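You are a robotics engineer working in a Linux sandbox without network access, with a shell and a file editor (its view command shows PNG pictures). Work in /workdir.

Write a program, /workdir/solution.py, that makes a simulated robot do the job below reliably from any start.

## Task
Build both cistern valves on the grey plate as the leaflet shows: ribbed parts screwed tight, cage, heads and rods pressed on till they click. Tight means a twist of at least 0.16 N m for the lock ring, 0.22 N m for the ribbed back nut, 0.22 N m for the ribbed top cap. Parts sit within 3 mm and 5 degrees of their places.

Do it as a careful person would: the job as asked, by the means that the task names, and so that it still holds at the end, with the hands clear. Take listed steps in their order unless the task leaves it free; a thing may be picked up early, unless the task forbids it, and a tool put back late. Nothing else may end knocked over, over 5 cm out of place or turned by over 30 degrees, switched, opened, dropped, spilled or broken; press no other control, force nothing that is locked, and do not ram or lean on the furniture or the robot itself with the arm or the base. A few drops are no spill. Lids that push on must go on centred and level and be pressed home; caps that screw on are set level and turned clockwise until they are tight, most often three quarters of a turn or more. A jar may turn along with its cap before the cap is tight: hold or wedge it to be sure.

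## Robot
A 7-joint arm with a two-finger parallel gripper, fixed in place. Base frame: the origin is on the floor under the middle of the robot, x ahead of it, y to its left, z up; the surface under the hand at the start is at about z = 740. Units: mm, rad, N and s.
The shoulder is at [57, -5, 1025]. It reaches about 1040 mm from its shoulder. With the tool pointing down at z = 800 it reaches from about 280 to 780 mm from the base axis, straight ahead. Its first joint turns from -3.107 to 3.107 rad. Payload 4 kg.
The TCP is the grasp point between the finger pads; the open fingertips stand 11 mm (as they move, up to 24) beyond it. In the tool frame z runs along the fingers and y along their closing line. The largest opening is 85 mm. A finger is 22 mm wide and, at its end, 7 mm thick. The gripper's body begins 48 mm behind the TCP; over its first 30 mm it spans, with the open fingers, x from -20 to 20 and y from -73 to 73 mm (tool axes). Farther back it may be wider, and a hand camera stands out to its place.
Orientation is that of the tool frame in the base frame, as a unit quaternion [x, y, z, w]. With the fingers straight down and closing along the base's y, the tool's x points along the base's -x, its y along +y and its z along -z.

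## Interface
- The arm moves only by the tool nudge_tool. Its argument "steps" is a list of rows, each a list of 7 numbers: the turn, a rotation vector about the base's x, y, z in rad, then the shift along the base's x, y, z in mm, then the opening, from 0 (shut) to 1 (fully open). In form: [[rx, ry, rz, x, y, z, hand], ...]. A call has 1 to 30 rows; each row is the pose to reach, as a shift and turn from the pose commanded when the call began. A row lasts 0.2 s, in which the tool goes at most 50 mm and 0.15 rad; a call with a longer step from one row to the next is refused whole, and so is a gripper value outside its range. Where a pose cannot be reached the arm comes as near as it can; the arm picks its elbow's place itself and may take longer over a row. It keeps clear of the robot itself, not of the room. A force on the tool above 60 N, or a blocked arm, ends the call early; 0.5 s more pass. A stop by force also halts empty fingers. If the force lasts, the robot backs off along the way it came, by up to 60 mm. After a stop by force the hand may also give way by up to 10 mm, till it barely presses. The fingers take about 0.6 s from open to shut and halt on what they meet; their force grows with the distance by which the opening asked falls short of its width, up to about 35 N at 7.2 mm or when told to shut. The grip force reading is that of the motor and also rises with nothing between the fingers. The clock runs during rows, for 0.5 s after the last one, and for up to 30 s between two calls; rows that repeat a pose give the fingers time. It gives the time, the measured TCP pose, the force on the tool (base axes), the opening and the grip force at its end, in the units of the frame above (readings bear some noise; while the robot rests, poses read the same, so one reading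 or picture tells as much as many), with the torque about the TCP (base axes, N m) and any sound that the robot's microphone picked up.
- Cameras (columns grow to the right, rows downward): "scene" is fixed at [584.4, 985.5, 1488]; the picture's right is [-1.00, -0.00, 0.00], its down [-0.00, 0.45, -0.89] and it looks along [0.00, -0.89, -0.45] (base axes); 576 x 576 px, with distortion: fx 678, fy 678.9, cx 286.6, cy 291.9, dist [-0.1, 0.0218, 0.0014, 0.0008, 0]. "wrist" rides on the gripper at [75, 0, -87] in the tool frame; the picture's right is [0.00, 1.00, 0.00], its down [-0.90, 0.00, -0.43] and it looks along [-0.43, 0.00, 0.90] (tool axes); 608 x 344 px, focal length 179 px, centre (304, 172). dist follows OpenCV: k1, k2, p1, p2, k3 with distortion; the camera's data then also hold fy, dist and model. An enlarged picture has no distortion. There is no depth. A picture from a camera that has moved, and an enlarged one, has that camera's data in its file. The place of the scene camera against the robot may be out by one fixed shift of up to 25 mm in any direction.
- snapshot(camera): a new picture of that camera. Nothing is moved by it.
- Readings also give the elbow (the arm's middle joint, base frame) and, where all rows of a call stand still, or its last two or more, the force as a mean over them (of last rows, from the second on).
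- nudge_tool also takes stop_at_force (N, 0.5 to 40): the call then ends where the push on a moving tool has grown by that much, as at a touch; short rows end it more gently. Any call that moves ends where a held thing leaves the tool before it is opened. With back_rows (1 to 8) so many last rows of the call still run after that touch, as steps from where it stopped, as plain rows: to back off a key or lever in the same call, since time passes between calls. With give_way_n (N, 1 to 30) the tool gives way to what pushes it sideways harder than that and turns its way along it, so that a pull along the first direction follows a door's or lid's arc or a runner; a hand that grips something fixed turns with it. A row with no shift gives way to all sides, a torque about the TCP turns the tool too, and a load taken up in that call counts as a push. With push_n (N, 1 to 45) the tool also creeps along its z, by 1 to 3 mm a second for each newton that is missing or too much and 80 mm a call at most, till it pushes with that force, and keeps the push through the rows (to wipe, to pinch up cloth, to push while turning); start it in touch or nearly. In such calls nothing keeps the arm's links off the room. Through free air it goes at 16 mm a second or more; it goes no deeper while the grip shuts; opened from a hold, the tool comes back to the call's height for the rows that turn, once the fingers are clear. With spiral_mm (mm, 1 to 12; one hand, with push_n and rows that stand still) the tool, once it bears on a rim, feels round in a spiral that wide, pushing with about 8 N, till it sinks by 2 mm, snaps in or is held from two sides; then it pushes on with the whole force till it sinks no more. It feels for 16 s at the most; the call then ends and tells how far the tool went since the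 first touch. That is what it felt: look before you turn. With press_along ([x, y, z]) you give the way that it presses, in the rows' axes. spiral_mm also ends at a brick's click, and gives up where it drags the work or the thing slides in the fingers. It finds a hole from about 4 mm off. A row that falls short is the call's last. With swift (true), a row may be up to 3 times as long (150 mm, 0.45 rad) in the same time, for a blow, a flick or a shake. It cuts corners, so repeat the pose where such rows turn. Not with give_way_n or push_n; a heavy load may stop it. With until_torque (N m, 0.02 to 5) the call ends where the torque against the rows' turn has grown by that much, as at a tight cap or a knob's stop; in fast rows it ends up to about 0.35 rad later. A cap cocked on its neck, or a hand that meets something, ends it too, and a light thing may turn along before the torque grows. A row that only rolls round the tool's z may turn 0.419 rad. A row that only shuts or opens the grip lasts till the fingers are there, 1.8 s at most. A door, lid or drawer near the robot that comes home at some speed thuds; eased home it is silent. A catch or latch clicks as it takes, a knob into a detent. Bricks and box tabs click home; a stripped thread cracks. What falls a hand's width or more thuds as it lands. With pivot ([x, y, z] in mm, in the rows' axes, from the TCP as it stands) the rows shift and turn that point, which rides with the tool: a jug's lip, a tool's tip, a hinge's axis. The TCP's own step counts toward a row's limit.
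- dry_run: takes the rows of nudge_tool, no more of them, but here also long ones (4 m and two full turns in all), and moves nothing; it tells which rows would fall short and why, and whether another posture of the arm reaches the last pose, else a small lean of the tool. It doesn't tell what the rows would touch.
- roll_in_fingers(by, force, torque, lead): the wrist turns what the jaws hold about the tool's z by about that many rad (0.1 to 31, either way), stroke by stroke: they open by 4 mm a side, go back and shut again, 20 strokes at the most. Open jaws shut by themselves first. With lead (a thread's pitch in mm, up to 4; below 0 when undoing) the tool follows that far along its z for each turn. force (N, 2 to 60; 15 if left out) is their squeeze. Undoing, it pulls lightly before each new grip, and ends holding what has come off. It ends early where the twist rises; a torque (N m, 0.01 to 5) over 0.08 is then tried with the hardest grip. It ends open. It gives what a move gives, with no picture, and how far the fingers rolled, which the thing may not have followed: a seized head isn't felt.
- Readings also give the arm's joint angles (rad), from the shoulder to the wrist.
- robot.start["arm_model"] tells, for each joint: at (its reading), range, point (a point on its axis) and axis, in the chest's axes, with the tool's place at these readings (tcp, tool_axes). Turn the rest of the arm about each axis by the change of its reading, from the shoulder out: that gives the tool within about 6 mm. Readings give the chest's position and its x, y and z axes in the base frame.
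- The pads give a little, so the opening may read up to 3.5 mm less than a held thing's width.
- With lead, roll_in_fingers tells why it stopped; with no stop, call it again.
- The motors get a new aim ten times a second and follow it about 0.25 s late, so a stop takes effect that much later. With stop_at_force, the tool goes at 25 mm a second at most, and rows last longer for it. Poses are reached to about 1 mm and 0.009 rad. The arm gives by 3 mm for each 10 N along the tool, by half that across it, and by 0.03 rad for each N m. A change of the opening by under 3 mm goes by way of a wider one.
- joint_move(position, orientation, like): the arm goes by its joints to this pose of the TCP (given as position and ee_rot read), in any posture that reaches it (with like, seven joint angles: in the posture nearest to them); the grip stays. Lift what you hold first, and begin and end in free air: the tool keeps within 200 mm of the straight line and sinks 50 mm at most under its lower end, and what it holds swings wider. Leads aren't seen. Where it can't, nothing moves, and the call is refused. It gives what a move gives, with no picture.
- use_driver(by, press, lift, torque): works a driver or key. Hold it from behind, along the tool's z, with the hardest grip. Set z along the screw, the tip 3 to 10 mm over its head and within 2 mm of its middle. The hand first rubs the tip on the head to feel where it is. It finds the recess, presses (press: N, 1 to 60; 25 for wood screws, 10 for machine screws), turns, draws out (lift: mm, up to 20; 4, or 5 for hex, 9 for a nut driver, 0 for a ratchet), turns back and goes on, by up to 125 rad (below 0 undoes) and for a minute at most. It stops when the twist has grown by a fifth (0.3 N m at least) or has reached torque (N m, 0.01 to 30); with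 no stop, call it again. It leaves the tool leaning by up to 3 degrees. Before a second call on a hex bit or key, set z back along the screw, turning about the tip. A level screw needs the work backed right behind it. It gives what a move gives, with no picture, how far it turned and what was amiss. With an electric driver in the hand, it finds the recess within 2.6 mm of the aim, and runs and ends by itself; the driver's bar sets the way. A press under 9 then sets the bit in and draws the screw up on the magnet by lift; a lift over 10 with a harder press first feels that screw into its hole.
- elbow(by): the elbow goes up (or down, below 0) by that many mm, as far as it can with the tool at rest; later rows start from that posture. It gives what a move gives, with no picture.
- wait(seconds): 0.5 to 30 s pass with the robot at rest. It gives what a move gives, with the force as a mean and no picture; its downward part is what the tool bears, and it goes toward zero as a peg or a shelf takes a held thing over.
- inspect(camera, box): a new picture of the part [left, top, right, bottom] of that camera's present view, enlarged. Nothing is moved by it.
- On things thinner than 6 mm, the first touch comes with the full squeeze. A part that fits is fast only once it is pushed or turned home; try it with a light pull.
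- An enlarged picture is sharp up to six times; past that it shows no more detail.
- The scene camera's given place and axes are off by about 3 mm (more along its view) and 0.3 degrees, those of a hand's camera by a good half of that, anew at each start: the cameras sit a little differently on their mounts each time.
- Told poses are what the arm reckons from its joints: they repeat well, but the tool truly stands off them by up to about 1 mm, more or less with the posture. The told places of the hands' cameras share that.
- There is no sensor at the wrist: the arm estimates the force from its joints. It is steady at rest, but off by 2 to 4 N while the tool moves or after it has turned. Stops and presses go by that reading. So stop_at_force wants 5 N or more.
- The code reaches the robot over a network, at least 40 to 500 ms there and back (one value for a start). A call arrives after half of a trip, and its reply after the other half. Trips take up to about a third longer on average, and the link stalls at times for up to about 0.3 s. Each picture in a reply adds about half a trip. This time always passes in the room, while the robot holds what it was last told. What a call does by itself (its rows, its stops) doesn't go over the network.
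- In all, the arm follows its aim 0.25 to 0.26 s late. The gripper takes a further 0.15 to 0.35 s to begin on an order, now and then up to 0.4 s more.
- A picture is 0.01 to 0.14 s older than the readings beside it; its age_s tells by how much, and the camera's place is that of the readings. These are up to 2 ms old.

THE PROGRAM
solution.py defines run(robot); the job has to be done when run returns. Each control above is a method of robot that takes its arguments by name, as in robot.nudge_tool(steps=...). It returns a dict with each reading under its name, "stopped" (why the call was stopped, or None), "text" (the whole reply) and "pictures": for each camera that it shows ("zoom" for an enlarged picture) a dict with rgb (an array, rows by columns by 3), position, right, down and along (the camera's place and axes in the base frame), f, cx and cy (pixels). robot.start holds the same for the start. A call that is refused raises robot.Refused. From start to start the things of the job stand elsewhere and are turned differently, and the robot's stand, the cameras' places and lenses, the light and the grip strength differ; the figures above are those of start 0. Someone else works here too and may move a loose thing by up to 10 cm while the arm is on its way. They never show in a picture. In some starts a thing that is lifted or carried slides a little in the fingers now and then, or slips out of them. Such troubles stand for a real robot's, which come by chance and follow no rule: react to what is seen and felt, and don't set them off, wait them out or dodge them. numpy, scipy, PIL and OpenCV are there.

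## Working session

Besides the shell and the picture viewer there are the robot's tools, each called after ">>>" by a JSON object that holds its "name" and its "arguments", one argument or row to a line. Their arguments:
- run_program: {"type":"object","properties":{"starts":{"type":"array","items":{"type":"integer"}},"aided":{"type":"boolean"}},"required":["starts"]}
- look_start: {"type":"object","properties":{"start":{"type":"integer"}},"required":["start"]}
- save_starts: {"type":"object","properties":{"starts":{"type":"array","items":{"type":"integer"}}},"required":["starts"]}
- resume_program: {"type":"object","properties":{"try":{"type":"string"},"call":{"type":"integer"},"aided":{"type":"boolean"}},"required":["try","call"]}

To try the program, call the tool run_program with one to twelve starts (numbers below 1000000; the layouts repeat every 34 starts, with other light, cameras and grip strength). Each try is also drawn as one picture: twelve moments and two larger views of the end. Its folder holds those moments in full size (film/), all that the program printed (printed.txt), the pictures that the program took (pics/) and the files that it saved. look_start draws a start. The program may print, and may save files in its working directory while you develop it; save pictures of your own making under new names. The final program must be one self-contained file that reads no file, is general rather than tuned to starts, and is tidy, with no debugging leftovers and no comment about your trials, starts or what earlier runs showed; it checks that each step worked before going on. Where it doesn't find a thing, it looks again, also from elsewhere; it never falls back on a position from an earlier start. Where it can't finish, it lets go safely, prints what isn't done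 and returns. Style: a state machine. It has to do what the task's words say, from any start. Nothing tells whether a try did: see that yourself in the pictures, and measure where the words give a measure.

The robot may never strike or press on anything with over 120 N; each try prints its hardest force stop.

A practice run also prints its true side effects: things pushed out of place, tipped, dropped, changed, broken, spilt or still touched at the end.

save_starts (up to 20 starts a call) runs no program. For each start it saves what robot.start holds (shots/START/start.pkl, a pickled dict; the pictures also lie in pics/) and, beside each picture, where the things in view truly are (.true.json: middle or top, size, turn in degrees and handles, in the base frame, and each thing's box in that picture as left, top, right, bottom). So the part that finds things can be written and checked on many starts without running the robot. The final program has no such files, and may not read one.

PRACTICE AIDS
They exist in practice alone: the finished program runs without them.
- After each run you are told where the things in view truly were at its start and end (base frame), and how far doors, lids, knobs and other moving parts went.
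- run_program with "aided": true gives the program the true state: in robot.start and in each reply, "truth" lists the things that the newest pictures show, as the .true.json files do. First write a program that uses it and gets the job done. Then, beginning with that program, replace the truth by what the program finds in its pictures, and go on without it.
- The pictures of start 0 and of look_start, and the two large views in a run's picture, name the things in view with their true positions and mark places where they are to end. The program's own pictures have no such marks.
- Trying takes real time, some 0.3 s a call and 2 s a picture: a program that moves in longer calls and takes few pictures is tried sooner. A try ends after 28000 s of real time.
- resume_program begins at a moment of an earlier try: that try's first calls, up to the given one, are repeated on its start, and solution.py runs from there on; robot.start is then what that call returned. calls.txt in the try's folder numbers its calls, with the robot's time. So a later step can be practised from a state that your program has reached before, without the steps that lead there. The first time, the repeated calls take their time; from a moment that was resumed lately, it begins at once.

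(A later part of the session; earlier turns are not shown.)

```bash
cd /workdir && ls && wc -l src/* dev/* && cat build.sh
```

```text
__pycache__
build.sh
dev
pics
runs
shots
solution.py
src
src_027
src_old
start0
tmp
   361 src/1_model.py
   411 src/2_vision.py
   178 src/3_arm.py
   232 src/4_bench.py
   610 src/5_job.py
    75 dev/base0.py
     5 dev/e1.py
    29 dev/e10.py
    30 dev/e11.py
    28 dev/e12.py
    25 dev/e13.py
    30 dev/e14.py
    20 dev/e15.py
    15 dev/e16.py
    16 dev/e17.py
    29 dev/e18.py
    51 dev/e2.py
    67 dev/e3.py
    19 dev/e4.py
    29 dev/e5.py
    22 dev/e6.py
    22 dev/e7.py
    24 dev/e8.py
    14 dev/e9.py
    19 dev/shapes0.py
    81 dev/shim.py
    77 dev/vis0.py
  2519 total
#!/bin/bash
# build.sh            -> final solution.py (log()/#dev lines stripped)
# build.sh dev [extra.py|-] [run call]  -> with shim; optionally with the state saved at that call of that run
cd /workdir
if [ -z "$1" ]; then cat src/[1-9]_*.py | grep -v '#dev$' | grep -v '^ *log(' > solution.py
else cat src/[1-9]_*.py dev/shim.py > solution.py
  if [ -n "$2" ] && [ "$2" != - ]; then cat $2 >> solution.py; fi
  if [ -n "$3" ]; then python3 - $3 $4 >> solution.py <<'PY'
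import sys,pickle,gzip,base64,glob
d=glob.glob(f'/workdir/runs/{sys.argv[1]}')[0]; f=open(d+'/states.pkl','rb')
while True:
    st=pickle.load(f)
    if st['n']==int(sys.argv[2]): break
print('STATE=%r'%base64.b64encode(gzip.compress(pickle.dumps((st,pickle.load(gzip.open(d+'/plan.gz')))))).decode())
PY
  fi
fi
python3 -m py_compile solution.py
```

```bash
cd /workdir && cat src/5_job.py
```

```text
# ---------------------------------------------------------------- the job

WIDE_BOX = (114, 0, 494, 215)
SEEN = 0.24                     # likeness from which a part counts as seen
TOUCH = 7                       # N that count as a touch
NUT_TILT = 0.5                  # lets the stem pass between the palm and the camera
TRIES = 10
NUDGES = [(0, 0), (0, 0), (-1, 0), (1, 0), (0, 1), (0, -1), (-2.2, 0), (2.2, 0)]


class State(Enum):
    SURVEY = auto()
    CALIBRATE = auto()
    CHOOSE = auto()
    SEARCH = auto()
    APPROACH = auto()
    PICK = auto()
    SET_DOWN = auto()
    CARRY = auto()
    LINE_UP = auto()
    INSERT = auto()
    CLICK = auto()
    RELEASE = auto()
    RECOVER = auto()
    SEARCH_GUIDE = auto()
    WIND_NUT = auto()
    RUN_DOWN = auto()
    TIGHTEN_RING = auto()
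    TIGHTEN_CAP = auto()
    PRESS_AGAIN = auto()
    CHECK = auto()
    ALIGN = auto()
    PARK = auto()
    DONE = auto()


class Dropped(Exception):
    """The part has left the fingers."""


class Job:
    """The state machine: each state is the method of that name, which returns the next state."""

    def __init__(self, robot):
        self.arm, self.bench = Arm(robot), Bench()
        self.part = None        # the part that is being worked on
        self.grasp = None       # the grasp with which it is picked
        self.held = None        # its pose in the tool frame while it is held
        self.ahead = bearing(self.arm.pose.p)
        self.first_views = {}   # the first picture from each place of the sweep
        self.visits = Counter()

    def run(self, state=State.SURVEY):
        while state is not State.DONE:
            self.visits[state, self.part] += 1
            if self.tries(state) > (4 if state is State.SEARCH else TRIES):
                raise Trouble(f"the step {state.name} keeps failing")
            enter(self, state)  #dev
            try:
                state = getattr(self, state.name.lower())()
            except Dropped:
                state = State.RECOVER
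            except Hindered:
                log("HINDERED", traceback.format_exc(limit=3))
                continue

    def tries(self, state):
        return self.visits[state, self.part]

    # ------------------------------------------------------------ moving and looking

    def check_grip(self):
        if self.held and (self.arm.opening < self.grasp.width - 5 or "left the tool" in self.arm.stopped):
            self.arm.wait(0.8)
            if self.arm.opening < self.grasp.width / 3:
                raise Dropped

    def foot(self):
        """The height of the held part's foot over the table."""
        return (self.arm.pose @ self.held).p[2] - TABLE

    def travel(self, goal, opening=None):
        """Goes up, across by the joints as low as is clear, and down to the goal."""
        self.bench.missed.append(goal)
        for _ in range(3):
            arrived = self.cross(goal, opening)
            self.check_grip()
            if arrived:
                self.bench.missed.pop()
                return
        raise Hindered("something stops the arm on its way")

    def cross(self, goal, opening):
        arm, bench = self.arm, self.bench
        sway = 50 * np.clip(abs(arm.joints[2]) - 0.3, 0, 1)     # the tool swings out as the elbow goes back up
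        if not sway and opening in (None, arm.order) and len(line(arm.aim, goal, 5, 0.03)) == 1:
            return arm.move(goal)
        body, carried = hand_points(round(arm.opening)), [self.part] if self.held else []
        if self.held:
            body = np.vstack([body, self.held.apply(self.part.shape.points)])
        blocks = bench.blocks(carried)
        tallest = max([part.shape.height for part in bench.loose if part not in carried], default=0)
        lowest = TABLE + 17 + (tallest - 9) * (apart(arm.aim.p, goal.p) > 30)
        for level in np.arange(min(arm.aim.p[2], goal.p[2]), TABLE + 480, 15):
            up, down = ([within_reach(p) for p in [pose] + line(pose, pose.shifted(max(level - pose.p[2], 0) * UP), 22)]
                        for pose in (arm.aim, goal))
            a, b = posture(up[-1]), posture(down[-1])
            way = (tool_at(a + share * (b - a)).apply(body) - sway * UP for share in np.linspace(0, 1, 30))
            if all(points[:, 2].min() > lowest and bench.room(points, blocks).min() > 17 for points in way):
                break
        if up[-1].p[2] > up[0].p[2] + 0.1 and not arm.follow(up[1:]):
            return False
        if not arm.jump(down[-1]):
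            return False
        if opening not in (None, arm.order):
            arm.grip(opening)
        return down[-1].p[2] < goal.p[2] + 0.1 or arm.follow(down[-2::-1] + down[:1], stop_at_force=2 * TOUCH)

    def look(self, points, margin):
        view = self.arm.look_at(points, margin)
        view.screens = self.bench.shapes([self.part] if self.held else [])
        return view

    def look_round(self, centre, points, margin, turns):
        """Pictures of the points, with the hand over the centre and turned each of these ways."""
        views = []
        for angle in turns:
            self.travel(self.bench.clear_over(Pose(centre, tool_axes(bearing(centre) + angle))), FULL_OPENING)
            views.append(self.look(points, margin))
        return views

    def sweep(self, attempt):
        """Sweeps the camera over the table, from other places at each attempt."""
        arm, views = self.arm, []
        start = self.ahead + (0, 0.13, -0.13)[(attempt - 1) % 3]

        def look(azimuth, reach, tilt):
            arm.jump(Pose(at_height(SHOULDER + reach * heading(azimuth), 360), tool_axes(azimuth, tilt)), 1)
            view = arm.picture(WIDE_BOX)
            view.earlier = self.first_views.setdefault((azimuth, reach), view)
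            views.append(view)
            dump(view, None, None, "scan")  #dev

        if self.bench.plate:
            self.travel(within_reach(Pose(at_height(arm.aim.p, 360), tool_axes(bearing(arm.aim.p)))))
        arm.grip(FULL_OPENING)
        for way in (1, -1):
            azimuths = []
            with suppress(Hindered):
                for azimuth in start + way * np.arange(0.19, 2, 0.38):
                    look(azimuth, 560, 0.28)
                    azimuths.append(azimuth)
                    beyond = at_height(SHOULDER, 0) + np.arange(560, 800, 10)[:, None] * heading(azimuth + way * 0.42)
                    if views[-1].sample(views[-1].colours["table"], beyond).mean() < 0.15:
                        break
            for azimuth in azimuths[::-1]:
                with suppress(Hindered):
                    look(azimuth, 400, 0.03)
        return Plan(views)

    def examine(self, part, spots):
        """Looks closely at the spots till it has found the part, in whatever attitude."""
        best, part.pose = (SEEN + 0.12, None), None
        for spot in spots:
            turns = np.copysign(2, self.arm.joints[6]) * np.array([1, 0, -1])
            with suppress(Hindered):
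                views = self.look_round(spot + (part.shape.extent + 110) * UP, spot, part.shape.extent + 25, turns)
                found = tumbled_pose(views, part, spot)
                for view in views: show(view, part, found[1], "tumbled", spot, found[0], np.degrees(found[1].lean))  #dev
                best = max(best, found, key=lambda fit: fit[0])
            if best[0] > 0.5:
                break
        if (pose := best[1]) is None:
            return
        middle = pose.apply(part.shape.middle)
        if part.reversible and pose.R[:, 2] @ (2 * UP - heading(bearing(middle))) < 0:
            pose = pose.turned(np.pi * pose.R[:, 0], middle)
        if pose.lean < 0.08:
            pose = Pose(at_height(middle, self.bench.floor(middle)), turn(azimuth_of(pose.R[:, 0]) * UP))
        part.pose = pose

    def sight_loose(self, reaches):
        """Looks at the loose part from where the hand is. Gives how far it is off, or None."""
        part = self.part
        view = self.look(part.pose.apply(part.shape.points), reaches[0] + 4)
        seen = face_sockets([view], part, fit_shape([view], part.shape, part.pose, SLIDE, reaches))
        score, off = likeness([view], part, seen), seen.p - part.pose.p
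        show(view, part, seen, "loose", score, off)  #dev
        if score < SEEN:
            return None
        part.pose = seen
        return off

    def sight_seated(self):
        """(support, pose) of the part on its guide, as seen from two sides."""
        part, place = self.part, self.bench.place_of(self.part)
        now = np.clip(posture(self.arm.aim)[6], -2, 2) * (abs(self.arm.aim.R[2, 0]) < 0.3)
        above = at_height(place.p, max(part.entry, part.home + part.shape.height) + 50)
        span = np.vstack([place.apply(part.shape.points) + lift * UP for lift in (0, 20)])
        views = self.look_round(above, span, 8, [now, now - np.copysign(2, now)])
        support, pose = seated_pose(views, part, place)
        for view in views: show(view, part, pose, "check", support, pose.p - place.p)  #dev
        return support, pose

    # ------------------------------------------------------------ finding things

    def survey(self):
        plan = self.sweep(self.tries(State.SURVEY))
        if not self.bench.take_in(plan):
            return State.SURVEY
        self.bench.find_standing(plan)
        return State.CALIBRATE

    def calibrate(self):
        """Looks at both bare posts from all sides, to find them and the camera's true place."""
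        bench, sightings = self.bench, []
        for index, (valve, shape) in enumerate((("flush", SEAT), ("fill", STEM))):
            foot = bench.axis[valve]
            for angle, height in zip((-2.3, -0.8, 0.8, 2.3), (175,) * 4 if index else (180, 250) * 2):
                view, = self.look_round(at_height(foot, height), foot + shape.points, 10, [-angle if index else angle])
                sightings.append((view, shape, index))
        mount, (flush, fill) = calibrate(sightings, [bench.axis["flush"], bench.axis["fill"]])
        support = np.mean([edge_support(view, shape, Pose((flush, fill)[i])) for view, shape, i in sightings])
        log("cal", mount[:3], np.degrees(mount[3:]), flush, fill, apart(flush, fill), bench.axis, support)
        for v, s, i in sightings: dump(v, ("seat", "stem")[i], Pose((flush, fill)[i]), "cal")  #dev
        if support < 0.4 or abs(apart(flush, fill) - VALVE_SPACING) > 2:
            return State.SURVEY
        self.arm.mount, bench.axis = mount, {"flush": flush, "fill": fill}
        bench.plate = Pose((flush + fill) / 2, turn(azimuth_of(fill - flush) * UP))
        return State.CHOOSE

    def choose(self):
        if not self.bench.loose:
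            return State.PARK
        self.part = self.bench.loose[0]
        return State.APPROACH if self.part.pose else State.SEARCH

    def search(self):
        """Finds all loose parts anew, and looks closely at the wanted one and at any that has fallen over."""
        bench = self.bench
        plan = self.sweep(self.tries(State.SEARCH))
        bench.find_standing(plan)
        for part in bench.loose:
            if part is self.part or part.pose is None:
                for view in plan.views:
                    view.blank(bench.shapes([part]))
                self.examine(part, bench.suspects(plan, part)[:4 if part is self.part else 2])
        if self.part.pose is None:
            return State.SEARCH_GUIDE
        del self.visits[State.SEARCH, self.part]
        return State.APPROACH

    def search_guide(self):
        """Looks whether the missing part has landed on its guide."""
        support, pose = self.sight_seated()
        if support < (0.2 if self.tries(State.SEARCH) else 0.28):
            return State.SEARCH
        self.part.pose, self.part.fitted = pose, True
        return State.CHECK

    # ------------------------------------------------------------ fetching a part

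    def approach(self):
        self.grasp = self.bench.picking(self.part)
        if self.grasp is None:
            return State.SEARCH
        self.travel(self.over(self.grasp.pose, 45), self.grasp.opening)
        off = self.sight_loose((8, 4, 2, 1))
        if off is None:
            return State.SEARCH
        self.grasp.pose = self.grasp.pose.shifted(off)
        return State.PICK if np.linalg.norm(off) < 5 else State.APPROACH

    def over(self, tool, gap):
        """The tool's pose raised till its fingertips are that far above the part."""
        top = self.part.pose.apply(self.part.shape.points)[:, 2].max()
        return tool.shifted((top + gap - tool.apply(hand_points(round(self.part.width)))[:, 2].min()) * UP)

    def pick(self):
        arm, part, grasp = self.arm, self.part, self.grasp
        arrived = arm.move(grasp.pose, 5, stop_at_force=TOUCH + 1)
        off = self.sight_loose((4, 2, 1))
        if off is None or np.linalg.norm(off) > 3:
            return State.APPROACH
        if not arrived and arm.pose.p[2] > grasp.pose.p[2] + 2:
            self.bench.missed.append(grasp.pose)
            return State.APPROACH
        arm.grip(0)
        if not -5 < arm.opening - grasp.width < 3:
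            self.bench.missed.append(grasp.pose)
            arm.grip(grasp.opening)
            return State.SEARCH
        self.held = arm.pose.inverse() @ part.pose
        self.held.p[1] = 0
        peek(self, "gripped")  #dev
        arm.rise(25, 10)
        self.check_grip()
        return State.CARRY if grasp.fitting else State.SET_DOWN

    def set_down(self):
        """Stands the part on a free spot of the table, to take it again with a better grasp."""
        arm, part = self.arm, self.part
        rest = self.bench.resting(part, self.held, self.grasp.width) or self.grasp
        self.travel(rest.pose.shifted(15 * UP))
        arm.move(rest.pose, 3, stop_at_force=TOUCH)
        self.check_grip()
        spot, self.held = (arm.pose @ self.held).apply(part.shape.middle), None
        arm.grip(rest.opening)
        arm.wait(1.5)
        self.bench.missed.clear()
        self.examine(part, [spot])
        return State.CHOOSE

    def carry(self):
        place = self.bench.placing(self.part, self.held)[1]
        if place is None:
            return State.SET_DOWN
        self.travel(Pose(at_height(place.p, self.part.entry + 20), place.R) @ self.held.inverse())
        del self.visits[State.LINE_UP, self.part], self.visits[State.INSERT, self.part]
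        return State.LINE_UP

    def line_up(self):
        """Sees how the part sits in the fingers, and brings it upright just over its guide."""
        arm, part = self.arm, self.part
        guess = arm.pose @ self.held
        view = self.look(guess.apply(part.shape.points), 12)
        seen = fit_shape([view], part.shape, guess, SPIN if part.name == "rod head" else SLIDE)
        show(view, part, seen, "held", likeness([view], part, seen), (seen.p - guess.p) @ arm.pose.R)  #dev
        self.held = arm.pose.inverse() @ seen
        axes = (arm.aim @ self.held).R
        yaw = azimuth_of(axes[:, 0])
        place = self.bench.place_of(part)
        if part.name != "rod head" or abs(wrap(yaw - azimuth_of(place.R[:, 0]))) > 0.12:
            place.R = turn(yaw * UP)
        ahead, aside = NUDGES[self.tries(State.LINE_UP) - 1]
        nudge = ahead * np.cross(UP, arm.aim.R[:, 1]) + aside * arm.aim.R[:, 1]
        arm.move(Pose(at_height(place.p + nudge, part.entry + 7), place.R) @ self.held.inverse(), 6)
        self.check_grip()
        return State.INSERT

    def insert(self):
        """Lowers the part along its guide as far as the hand can follow."""
        arm, part = self.arm, self.part
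        low = self.bench.lowest(part, self.held)
        if low > part.home + part.travel or part.fixing == "screw":
            goal = low + 1.5
        else:
            goal = low - (10 if part.fixing == "click" else 1)
        for _ in range(3):
            before = self.foot()
            arm.rise(goal - before, 3, stop_at_force=TOUCH)
            self.check_grip()
            log("insert foot", self.foot(), "low", low)
            if self.foot() < low + 3:
                return State.CLICK if part.fixing == "click" else State.RELEASE
            if before - self.foot() < 1:
                break
        peek(self, "blocked")  #dev
        arm.rise(part.entry + 14 - self.foot(), 5)
        self.check_grip()
        return State.LINE_UP if self.tries(State.LINE_UP) < len(NUDGES) else State.SET_DOWN

    def clicks_missing(self):
        return sum(part.fixing == "click" for part in self.bench.parts
                   if part.fitted or part is self.part) - self.arm.clicks

    def press(self, force, travel=0.0):
        """Pushes straight down with that force and eases off again."""
        arm, way = self.arm, way_down(self.arm.aim)
        bottom = arm.aim.shifted(-travel * UP)
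        arm.push([between(arm.aim, bottom, share) for share in np.clip(np.arange(-3, 11) / 4, 0, 1)], force, way)
        arm.ease([arm.aim] * 12, way)

    def click(self):
        part = self.part
        for force in (24, 30) if part.travel else (10, 15):
            if self.clicks_missing() > 0:
                self.press(force, max(self.foot() - part.home, 0))
        return State.RELEASE

    def release(self):
        arm, part = self.arm, self.part
        yaw = azimuth_of((arm.pose @ self.held).R[:, 0])
        part.pose, part.fitted, self.held = Pose(self.bench.place_of(part).p, turn(yaw * UP)), True, None
        arm.grip(part.width + 12)
        if part.fixing == "screw":
            part.pose = part.pose.shifted(part.travel * UP)
            return State.RUN_DOWN if part.span else State.WIND_NUT
        return State.CHECK

    def recover(self):
        """Lets a dropped part come to rest."""
        arm, part = self.arm, self.part
        over_guide = apart((arm.pose @ self.held).p, self.bench.place_of(part).p) < 15
        part.pose = self.held = None
        self.bench.missed.clear()
        arm.grip(part.width + 12)
        arm.wait(3)
        peek(self, "dropped")  #dev
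        return State.SEARCH_GUIDE if over_guide else State.SEARCH

    # ------------------------------------------------------------ screwing and pressing

    def wind_nut(self):
        """Turns the back nut down the stem stroke by stroke, till the fingers slip on it."""
        arm, nut = self.arm, self.part
        axis, arc = self.bench.axis[nut.valve], self.bench.nut_arc(nut, NUT_TILT)
        if len(arc) < 4:
            raise Trouble("there is no room to turn the back nut")
        sweep, foot = arc[0] - arc[-1], nut.pose.p[2] - TABLE
        log("arc", arc[0] - bearing(axis), arc[-1] - bearing(axis))

        def at(azimuth):
            return hold(nut.width, nut.tips, azimuth, NUT_TILT).shifted(at_height(axis, foot))

        def swing_to(azimuth):
            angle = wrap(azimuth - azimuth_of(arm.aim.R[:, 0]))
            poses = [at(azimuth - share * angle) for share in np.linspace(1, 0, int(abs(angle) / 0.14) + 2)]
            arm.follow(poses + poses[-1:])

        easiest = min(arc, key=lambda azimuth: strain(at(azimuth).shifted(130 * UP)) + strain(at(azimuth)))
        self.travel(at(easiest), 58)
        tight = False
        for _ in range(int((foot - nut.home + 5) / nut.pitch * 2 * np.pi / sweep) + 2):
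            swing_to(arc[0])
            if abs(arm.joints[2]) > 0.15 and abs(arm.joints[2]) < 0.35:
                arm.jump(arm.aim)
            arm.grip(0)
            drop = min(sweep * nut.pitch / (2 * np.pi), foot - nut.home)
            if not arm.swing(-sweep, axis, 0.14, drop, until_torque=0.4) and foot < nut.home + 3:
                arm.grip(58)
                swing_to(arc[0])
                arm.grip(0)
                arm.swing(-min(sweep, 0.7), axis, 0.05)
                twist = arm.mean_twist()
                arm.grip(58)
                tight = twist - arm.mean_twist() > nut.torque
                log("twist", twist, tight)
            else:
                arm.grip(58)
            foot -= drop
            if tight:
                break
        swing_to(easiest)
        peek(self, "wound")  #dev
        nut.pose = Pose(at_height(axis, foot))
        return State.CHECK if tight else State.WIND_NUT

    def fingertips_on(self, part, azimuth=None):
        """Brings the fingertips just over the part's top."""
        top = part.pose.p + part.shape.solids[0][1][:, 1].max() * UP
        azimuth = bearing(top) if azimuth is None else azimuth
        pose = Pose(top + (tip_reach(part.span) + 1.5) * UP, tool_axes(azimuth))
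        self.travel(pose.shifted(7 * UP), part.span)
        return pose

    def rub_round(self, part, force, sweep):
        """Turns the part clockwise with fingertips that bear on its top. Gives how far it sank, and the twist.

        The load holds the part below it, which would otherwise turn along.
        """
        arm = self.arm
        middle = self.fingertips_on(part)
        way = way_down(middle)
        first, last = (middle.turned(side * sweep / 2 * UP, middle.p) for side in (1, -1))
        turns = [first.turned(angle * UP, first.p) for angle in np.linspace(0, -sweep, max(int(sweep / 0.22), 12))]
        if not (arm.swing(sweep / 2, middle.p, 0.12) and arm.move(first, 3)
                and arm.push([first] * 5 + turns + [last], force, way)):
            return np.inf, 0.0
        sunk, twist = middle.p[2] - 2.5 - arm.pose.p[2], arm.mean_twist() if sweep < 2 else 0
        arm.ease([last] * 8, way)
        clear = last.shifted((7 - sunk) * UP)
        if arm.move(clear, 3) or arm.move(clear, 3):
            twist -= arm.mean_twist() if sweep < 2 else 0
            arm.swing(sweep / 2, middle.p, 0.12)
        foot = np.clip(part.pose.p[2] - sunk - TABLE, part.home - 3, part.home + part.travel + 3)
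        part.pose = Pose(at_height(part.pose.p, foot), part.pose.R)
        log("rub", force, sweep, "foot", foot, "sunk", sunk, "twist", twist)
        peek(self, "rubbed")  #dev
        return sunk, twist

    def run_down(self):
        """Spins the part down its thread till it sinks no more."""
        part = self.part
        for stroke in range(8):
            sunk, _ = self.rub_round(part, 12, 4.75)
            if stroke and sunk < 0.9 and part.pose.p[2] < TABLE + part.home + 2:
                return State.TIGHTEN_RING if part.valve == "flush" else State.TIGHTEN_CAP
        return State.CHECK

    def snap_cage(self):
        """Takes the cage by its top plate and lowers it till it clicks."""
        arm = self.arm
        grasp, clicks = self.bench.gripping(self.bench["valve cage"], 60, 82), arm.clicks
        self.travel(grasp.pose, grasp.opening)
        arm.grip(0)
        for _ in range(6):
            if arm.clicks <= clicks:
                arm.move(arm.aim.shifted(way_down(arm.aim)))
        arm.grip(grasp.opening)

    def tighten_ring(self):
        """Twists the lock ring under a heavy load, till the cage slips round on its seat."""
        ladder(self)  #dev
        _, twist = self.rub_round(self.part, 40, 0.9)
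        return State.CHECK if twist > self.part.torque else State.TIGHTEN_RING

    def tighten_cap(self):
        """Twists the cap while a push from the side wedges the inlet head on its stem."""
        arm, cap = self.arm, self.part
        foot = at_height(self.bench.axis[cap.valve], cap.home)
        side = heading(bearing(foot) + np.pi / 2)

        def at(angle, lean):
            upright = hold(cap.width, 0, bearing(foot) + angle).shifted(foot)
            return upright.turned(lean * np.cross(UP, side), foot - 12 * UP)

        leans = np.linspace(0, 0.18, 8)
        self.travel(at(0.4, 0), cap.width + 16)
        arm.grip(0)
        arm.push([at(0.4, lean) for lean in leans] + [at(0.4, leans[-1])] * 5
                 + [at(angle, leans[-1]) for angle in np.r_[np.linspace(0.4, -0.4, 15), -0.4]], 27, side)
        twist = arm.mean_twist()
        peek(self, "wedged")  #dev
        if not arm.stopped:
            arm.ease([at(-0.4, lean) for lean in leans[::-1]] + [at(-0.4, 0)] * 4, side)
        arm.grip(cap.width + 18)
        twist -= arm.mean_twist()
        log("twist", twist)
        cap.pose = Pose(foot + UP)
        arm.move(self.fingertips_on(cap), 3)
        self.press(22, 1)
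        return State.CHECK if twist > cap.torque else State.TIGHTEN_CAP

    def press_again(self):
        """Presses the snap joints of this valve in turn, the newest first, till none is open."""
        for part in self.bench.parts[::-1]:
            if part.fitted and part.fixing == "click" and part.valve == self.part.valve and self.clicks_missing() > 0:
                if part.name == "valve cage":
                    self.snap_cage()
                else:
                    azimuth = azimuth_of(part.pose.R[:, 0])
                    azimuth += np.pi * (abs(wrap(azimuth - bearing(part.pose.p))) > np.pi / 2)
                    self.arm.move(self.fingertips_on(part, azimuth), 3)
                    self.press(28 if part.travel else 12, max(part.pose.p[2] - TABLE - part.home, 0))
        return State.CHECK

    # ------------------------------------------------------------ checking

    def check(self):
        """Looks whether the part sits at its place, and sees to what is amiss."""
        part, place = self.part, self.bench.place_of(self.part)
        support, pose = self.sight_seated()
        proud = pose.p[2] - place.p[2]
        if support < 0.13:
            part.pose, part.fitted = None, False
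            return State.SEARCH
        part.pose = pose
        if proud > part.travel + 4:
            part.fitted = False
            return State.APPROACH
        if proud > 0 and part.fixing == "screw":
            return State.RUN_DOWN if part.span else State.WIND_NUT
        if self.clicks_missing() > 0:
            return State.PRESS_AGAIN
        if part.name == "rod head" and abs(turn_vector(pose.R @ place.R.T)[2]) > 0.04:
            return State.ALIGN
        return State.CHOOSE

    def align(self):
        """Turns the rod head till its orange socket faces the fill valve."""
        arm, head = self.arm, self.part
        angle = turn_vector(self.bench.plate.R @ head.pose.R.T)[2]
        self.travel(hold(head.width, 12, bearing(head.pose.p) - angle / 2).shifted(head.pose.p), head.width + 10)
        arm.grip(head.width - 6, 12)
        arm.wait(0.5)
        arm.swing(angle, head.pose.p, 0.1)
        arm.grip(head.width + 14)
        return State.CHECK

    def park(self):
        above = at_height(self.bench.plate.p, 370) - 90 * heading(bearing(self.bench.plate.p))
        self.travel(within_reach(Pose(above, tool_axes(bearing(above)))), FULL_OPENING)
        peek(self, "parked")  #dev
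        return State.DONE

    def let_go(self):
        """Sets a held part back where it stood and takes the hand away."""
        if self.held:
            self.travel(self.grasp.pose.shifted(20 * UP))
            self.arm.move(self.grasp.pose, 3, stop_at_force=TOUCH)
            self.held = None
        self.arm.grip(self.arm.opening + 12)
        self.arm.move(within_reach(Pose(at_height(self.arm.aim.p, 330), self.arm.aim.R)))


def run(robot):
    job = Job(robot)
    try:
        job.run()
    except (Trouble, robot.Refused) as trouble:
        log(traceback.format_exc())
        left = [part.name for part in job.bench.parts if not part.fitted or part is job.part]
        print(f"Stopped, since {trouble}. Not done: {', '.join(left)}.")
        try:
            job.let_go()
        except (Trouble, Dropped, robot.Refused) as trouble:
            print(f"The hand could not withdraw: {trouble}")
    else:
        print("Both valves are built.")
```

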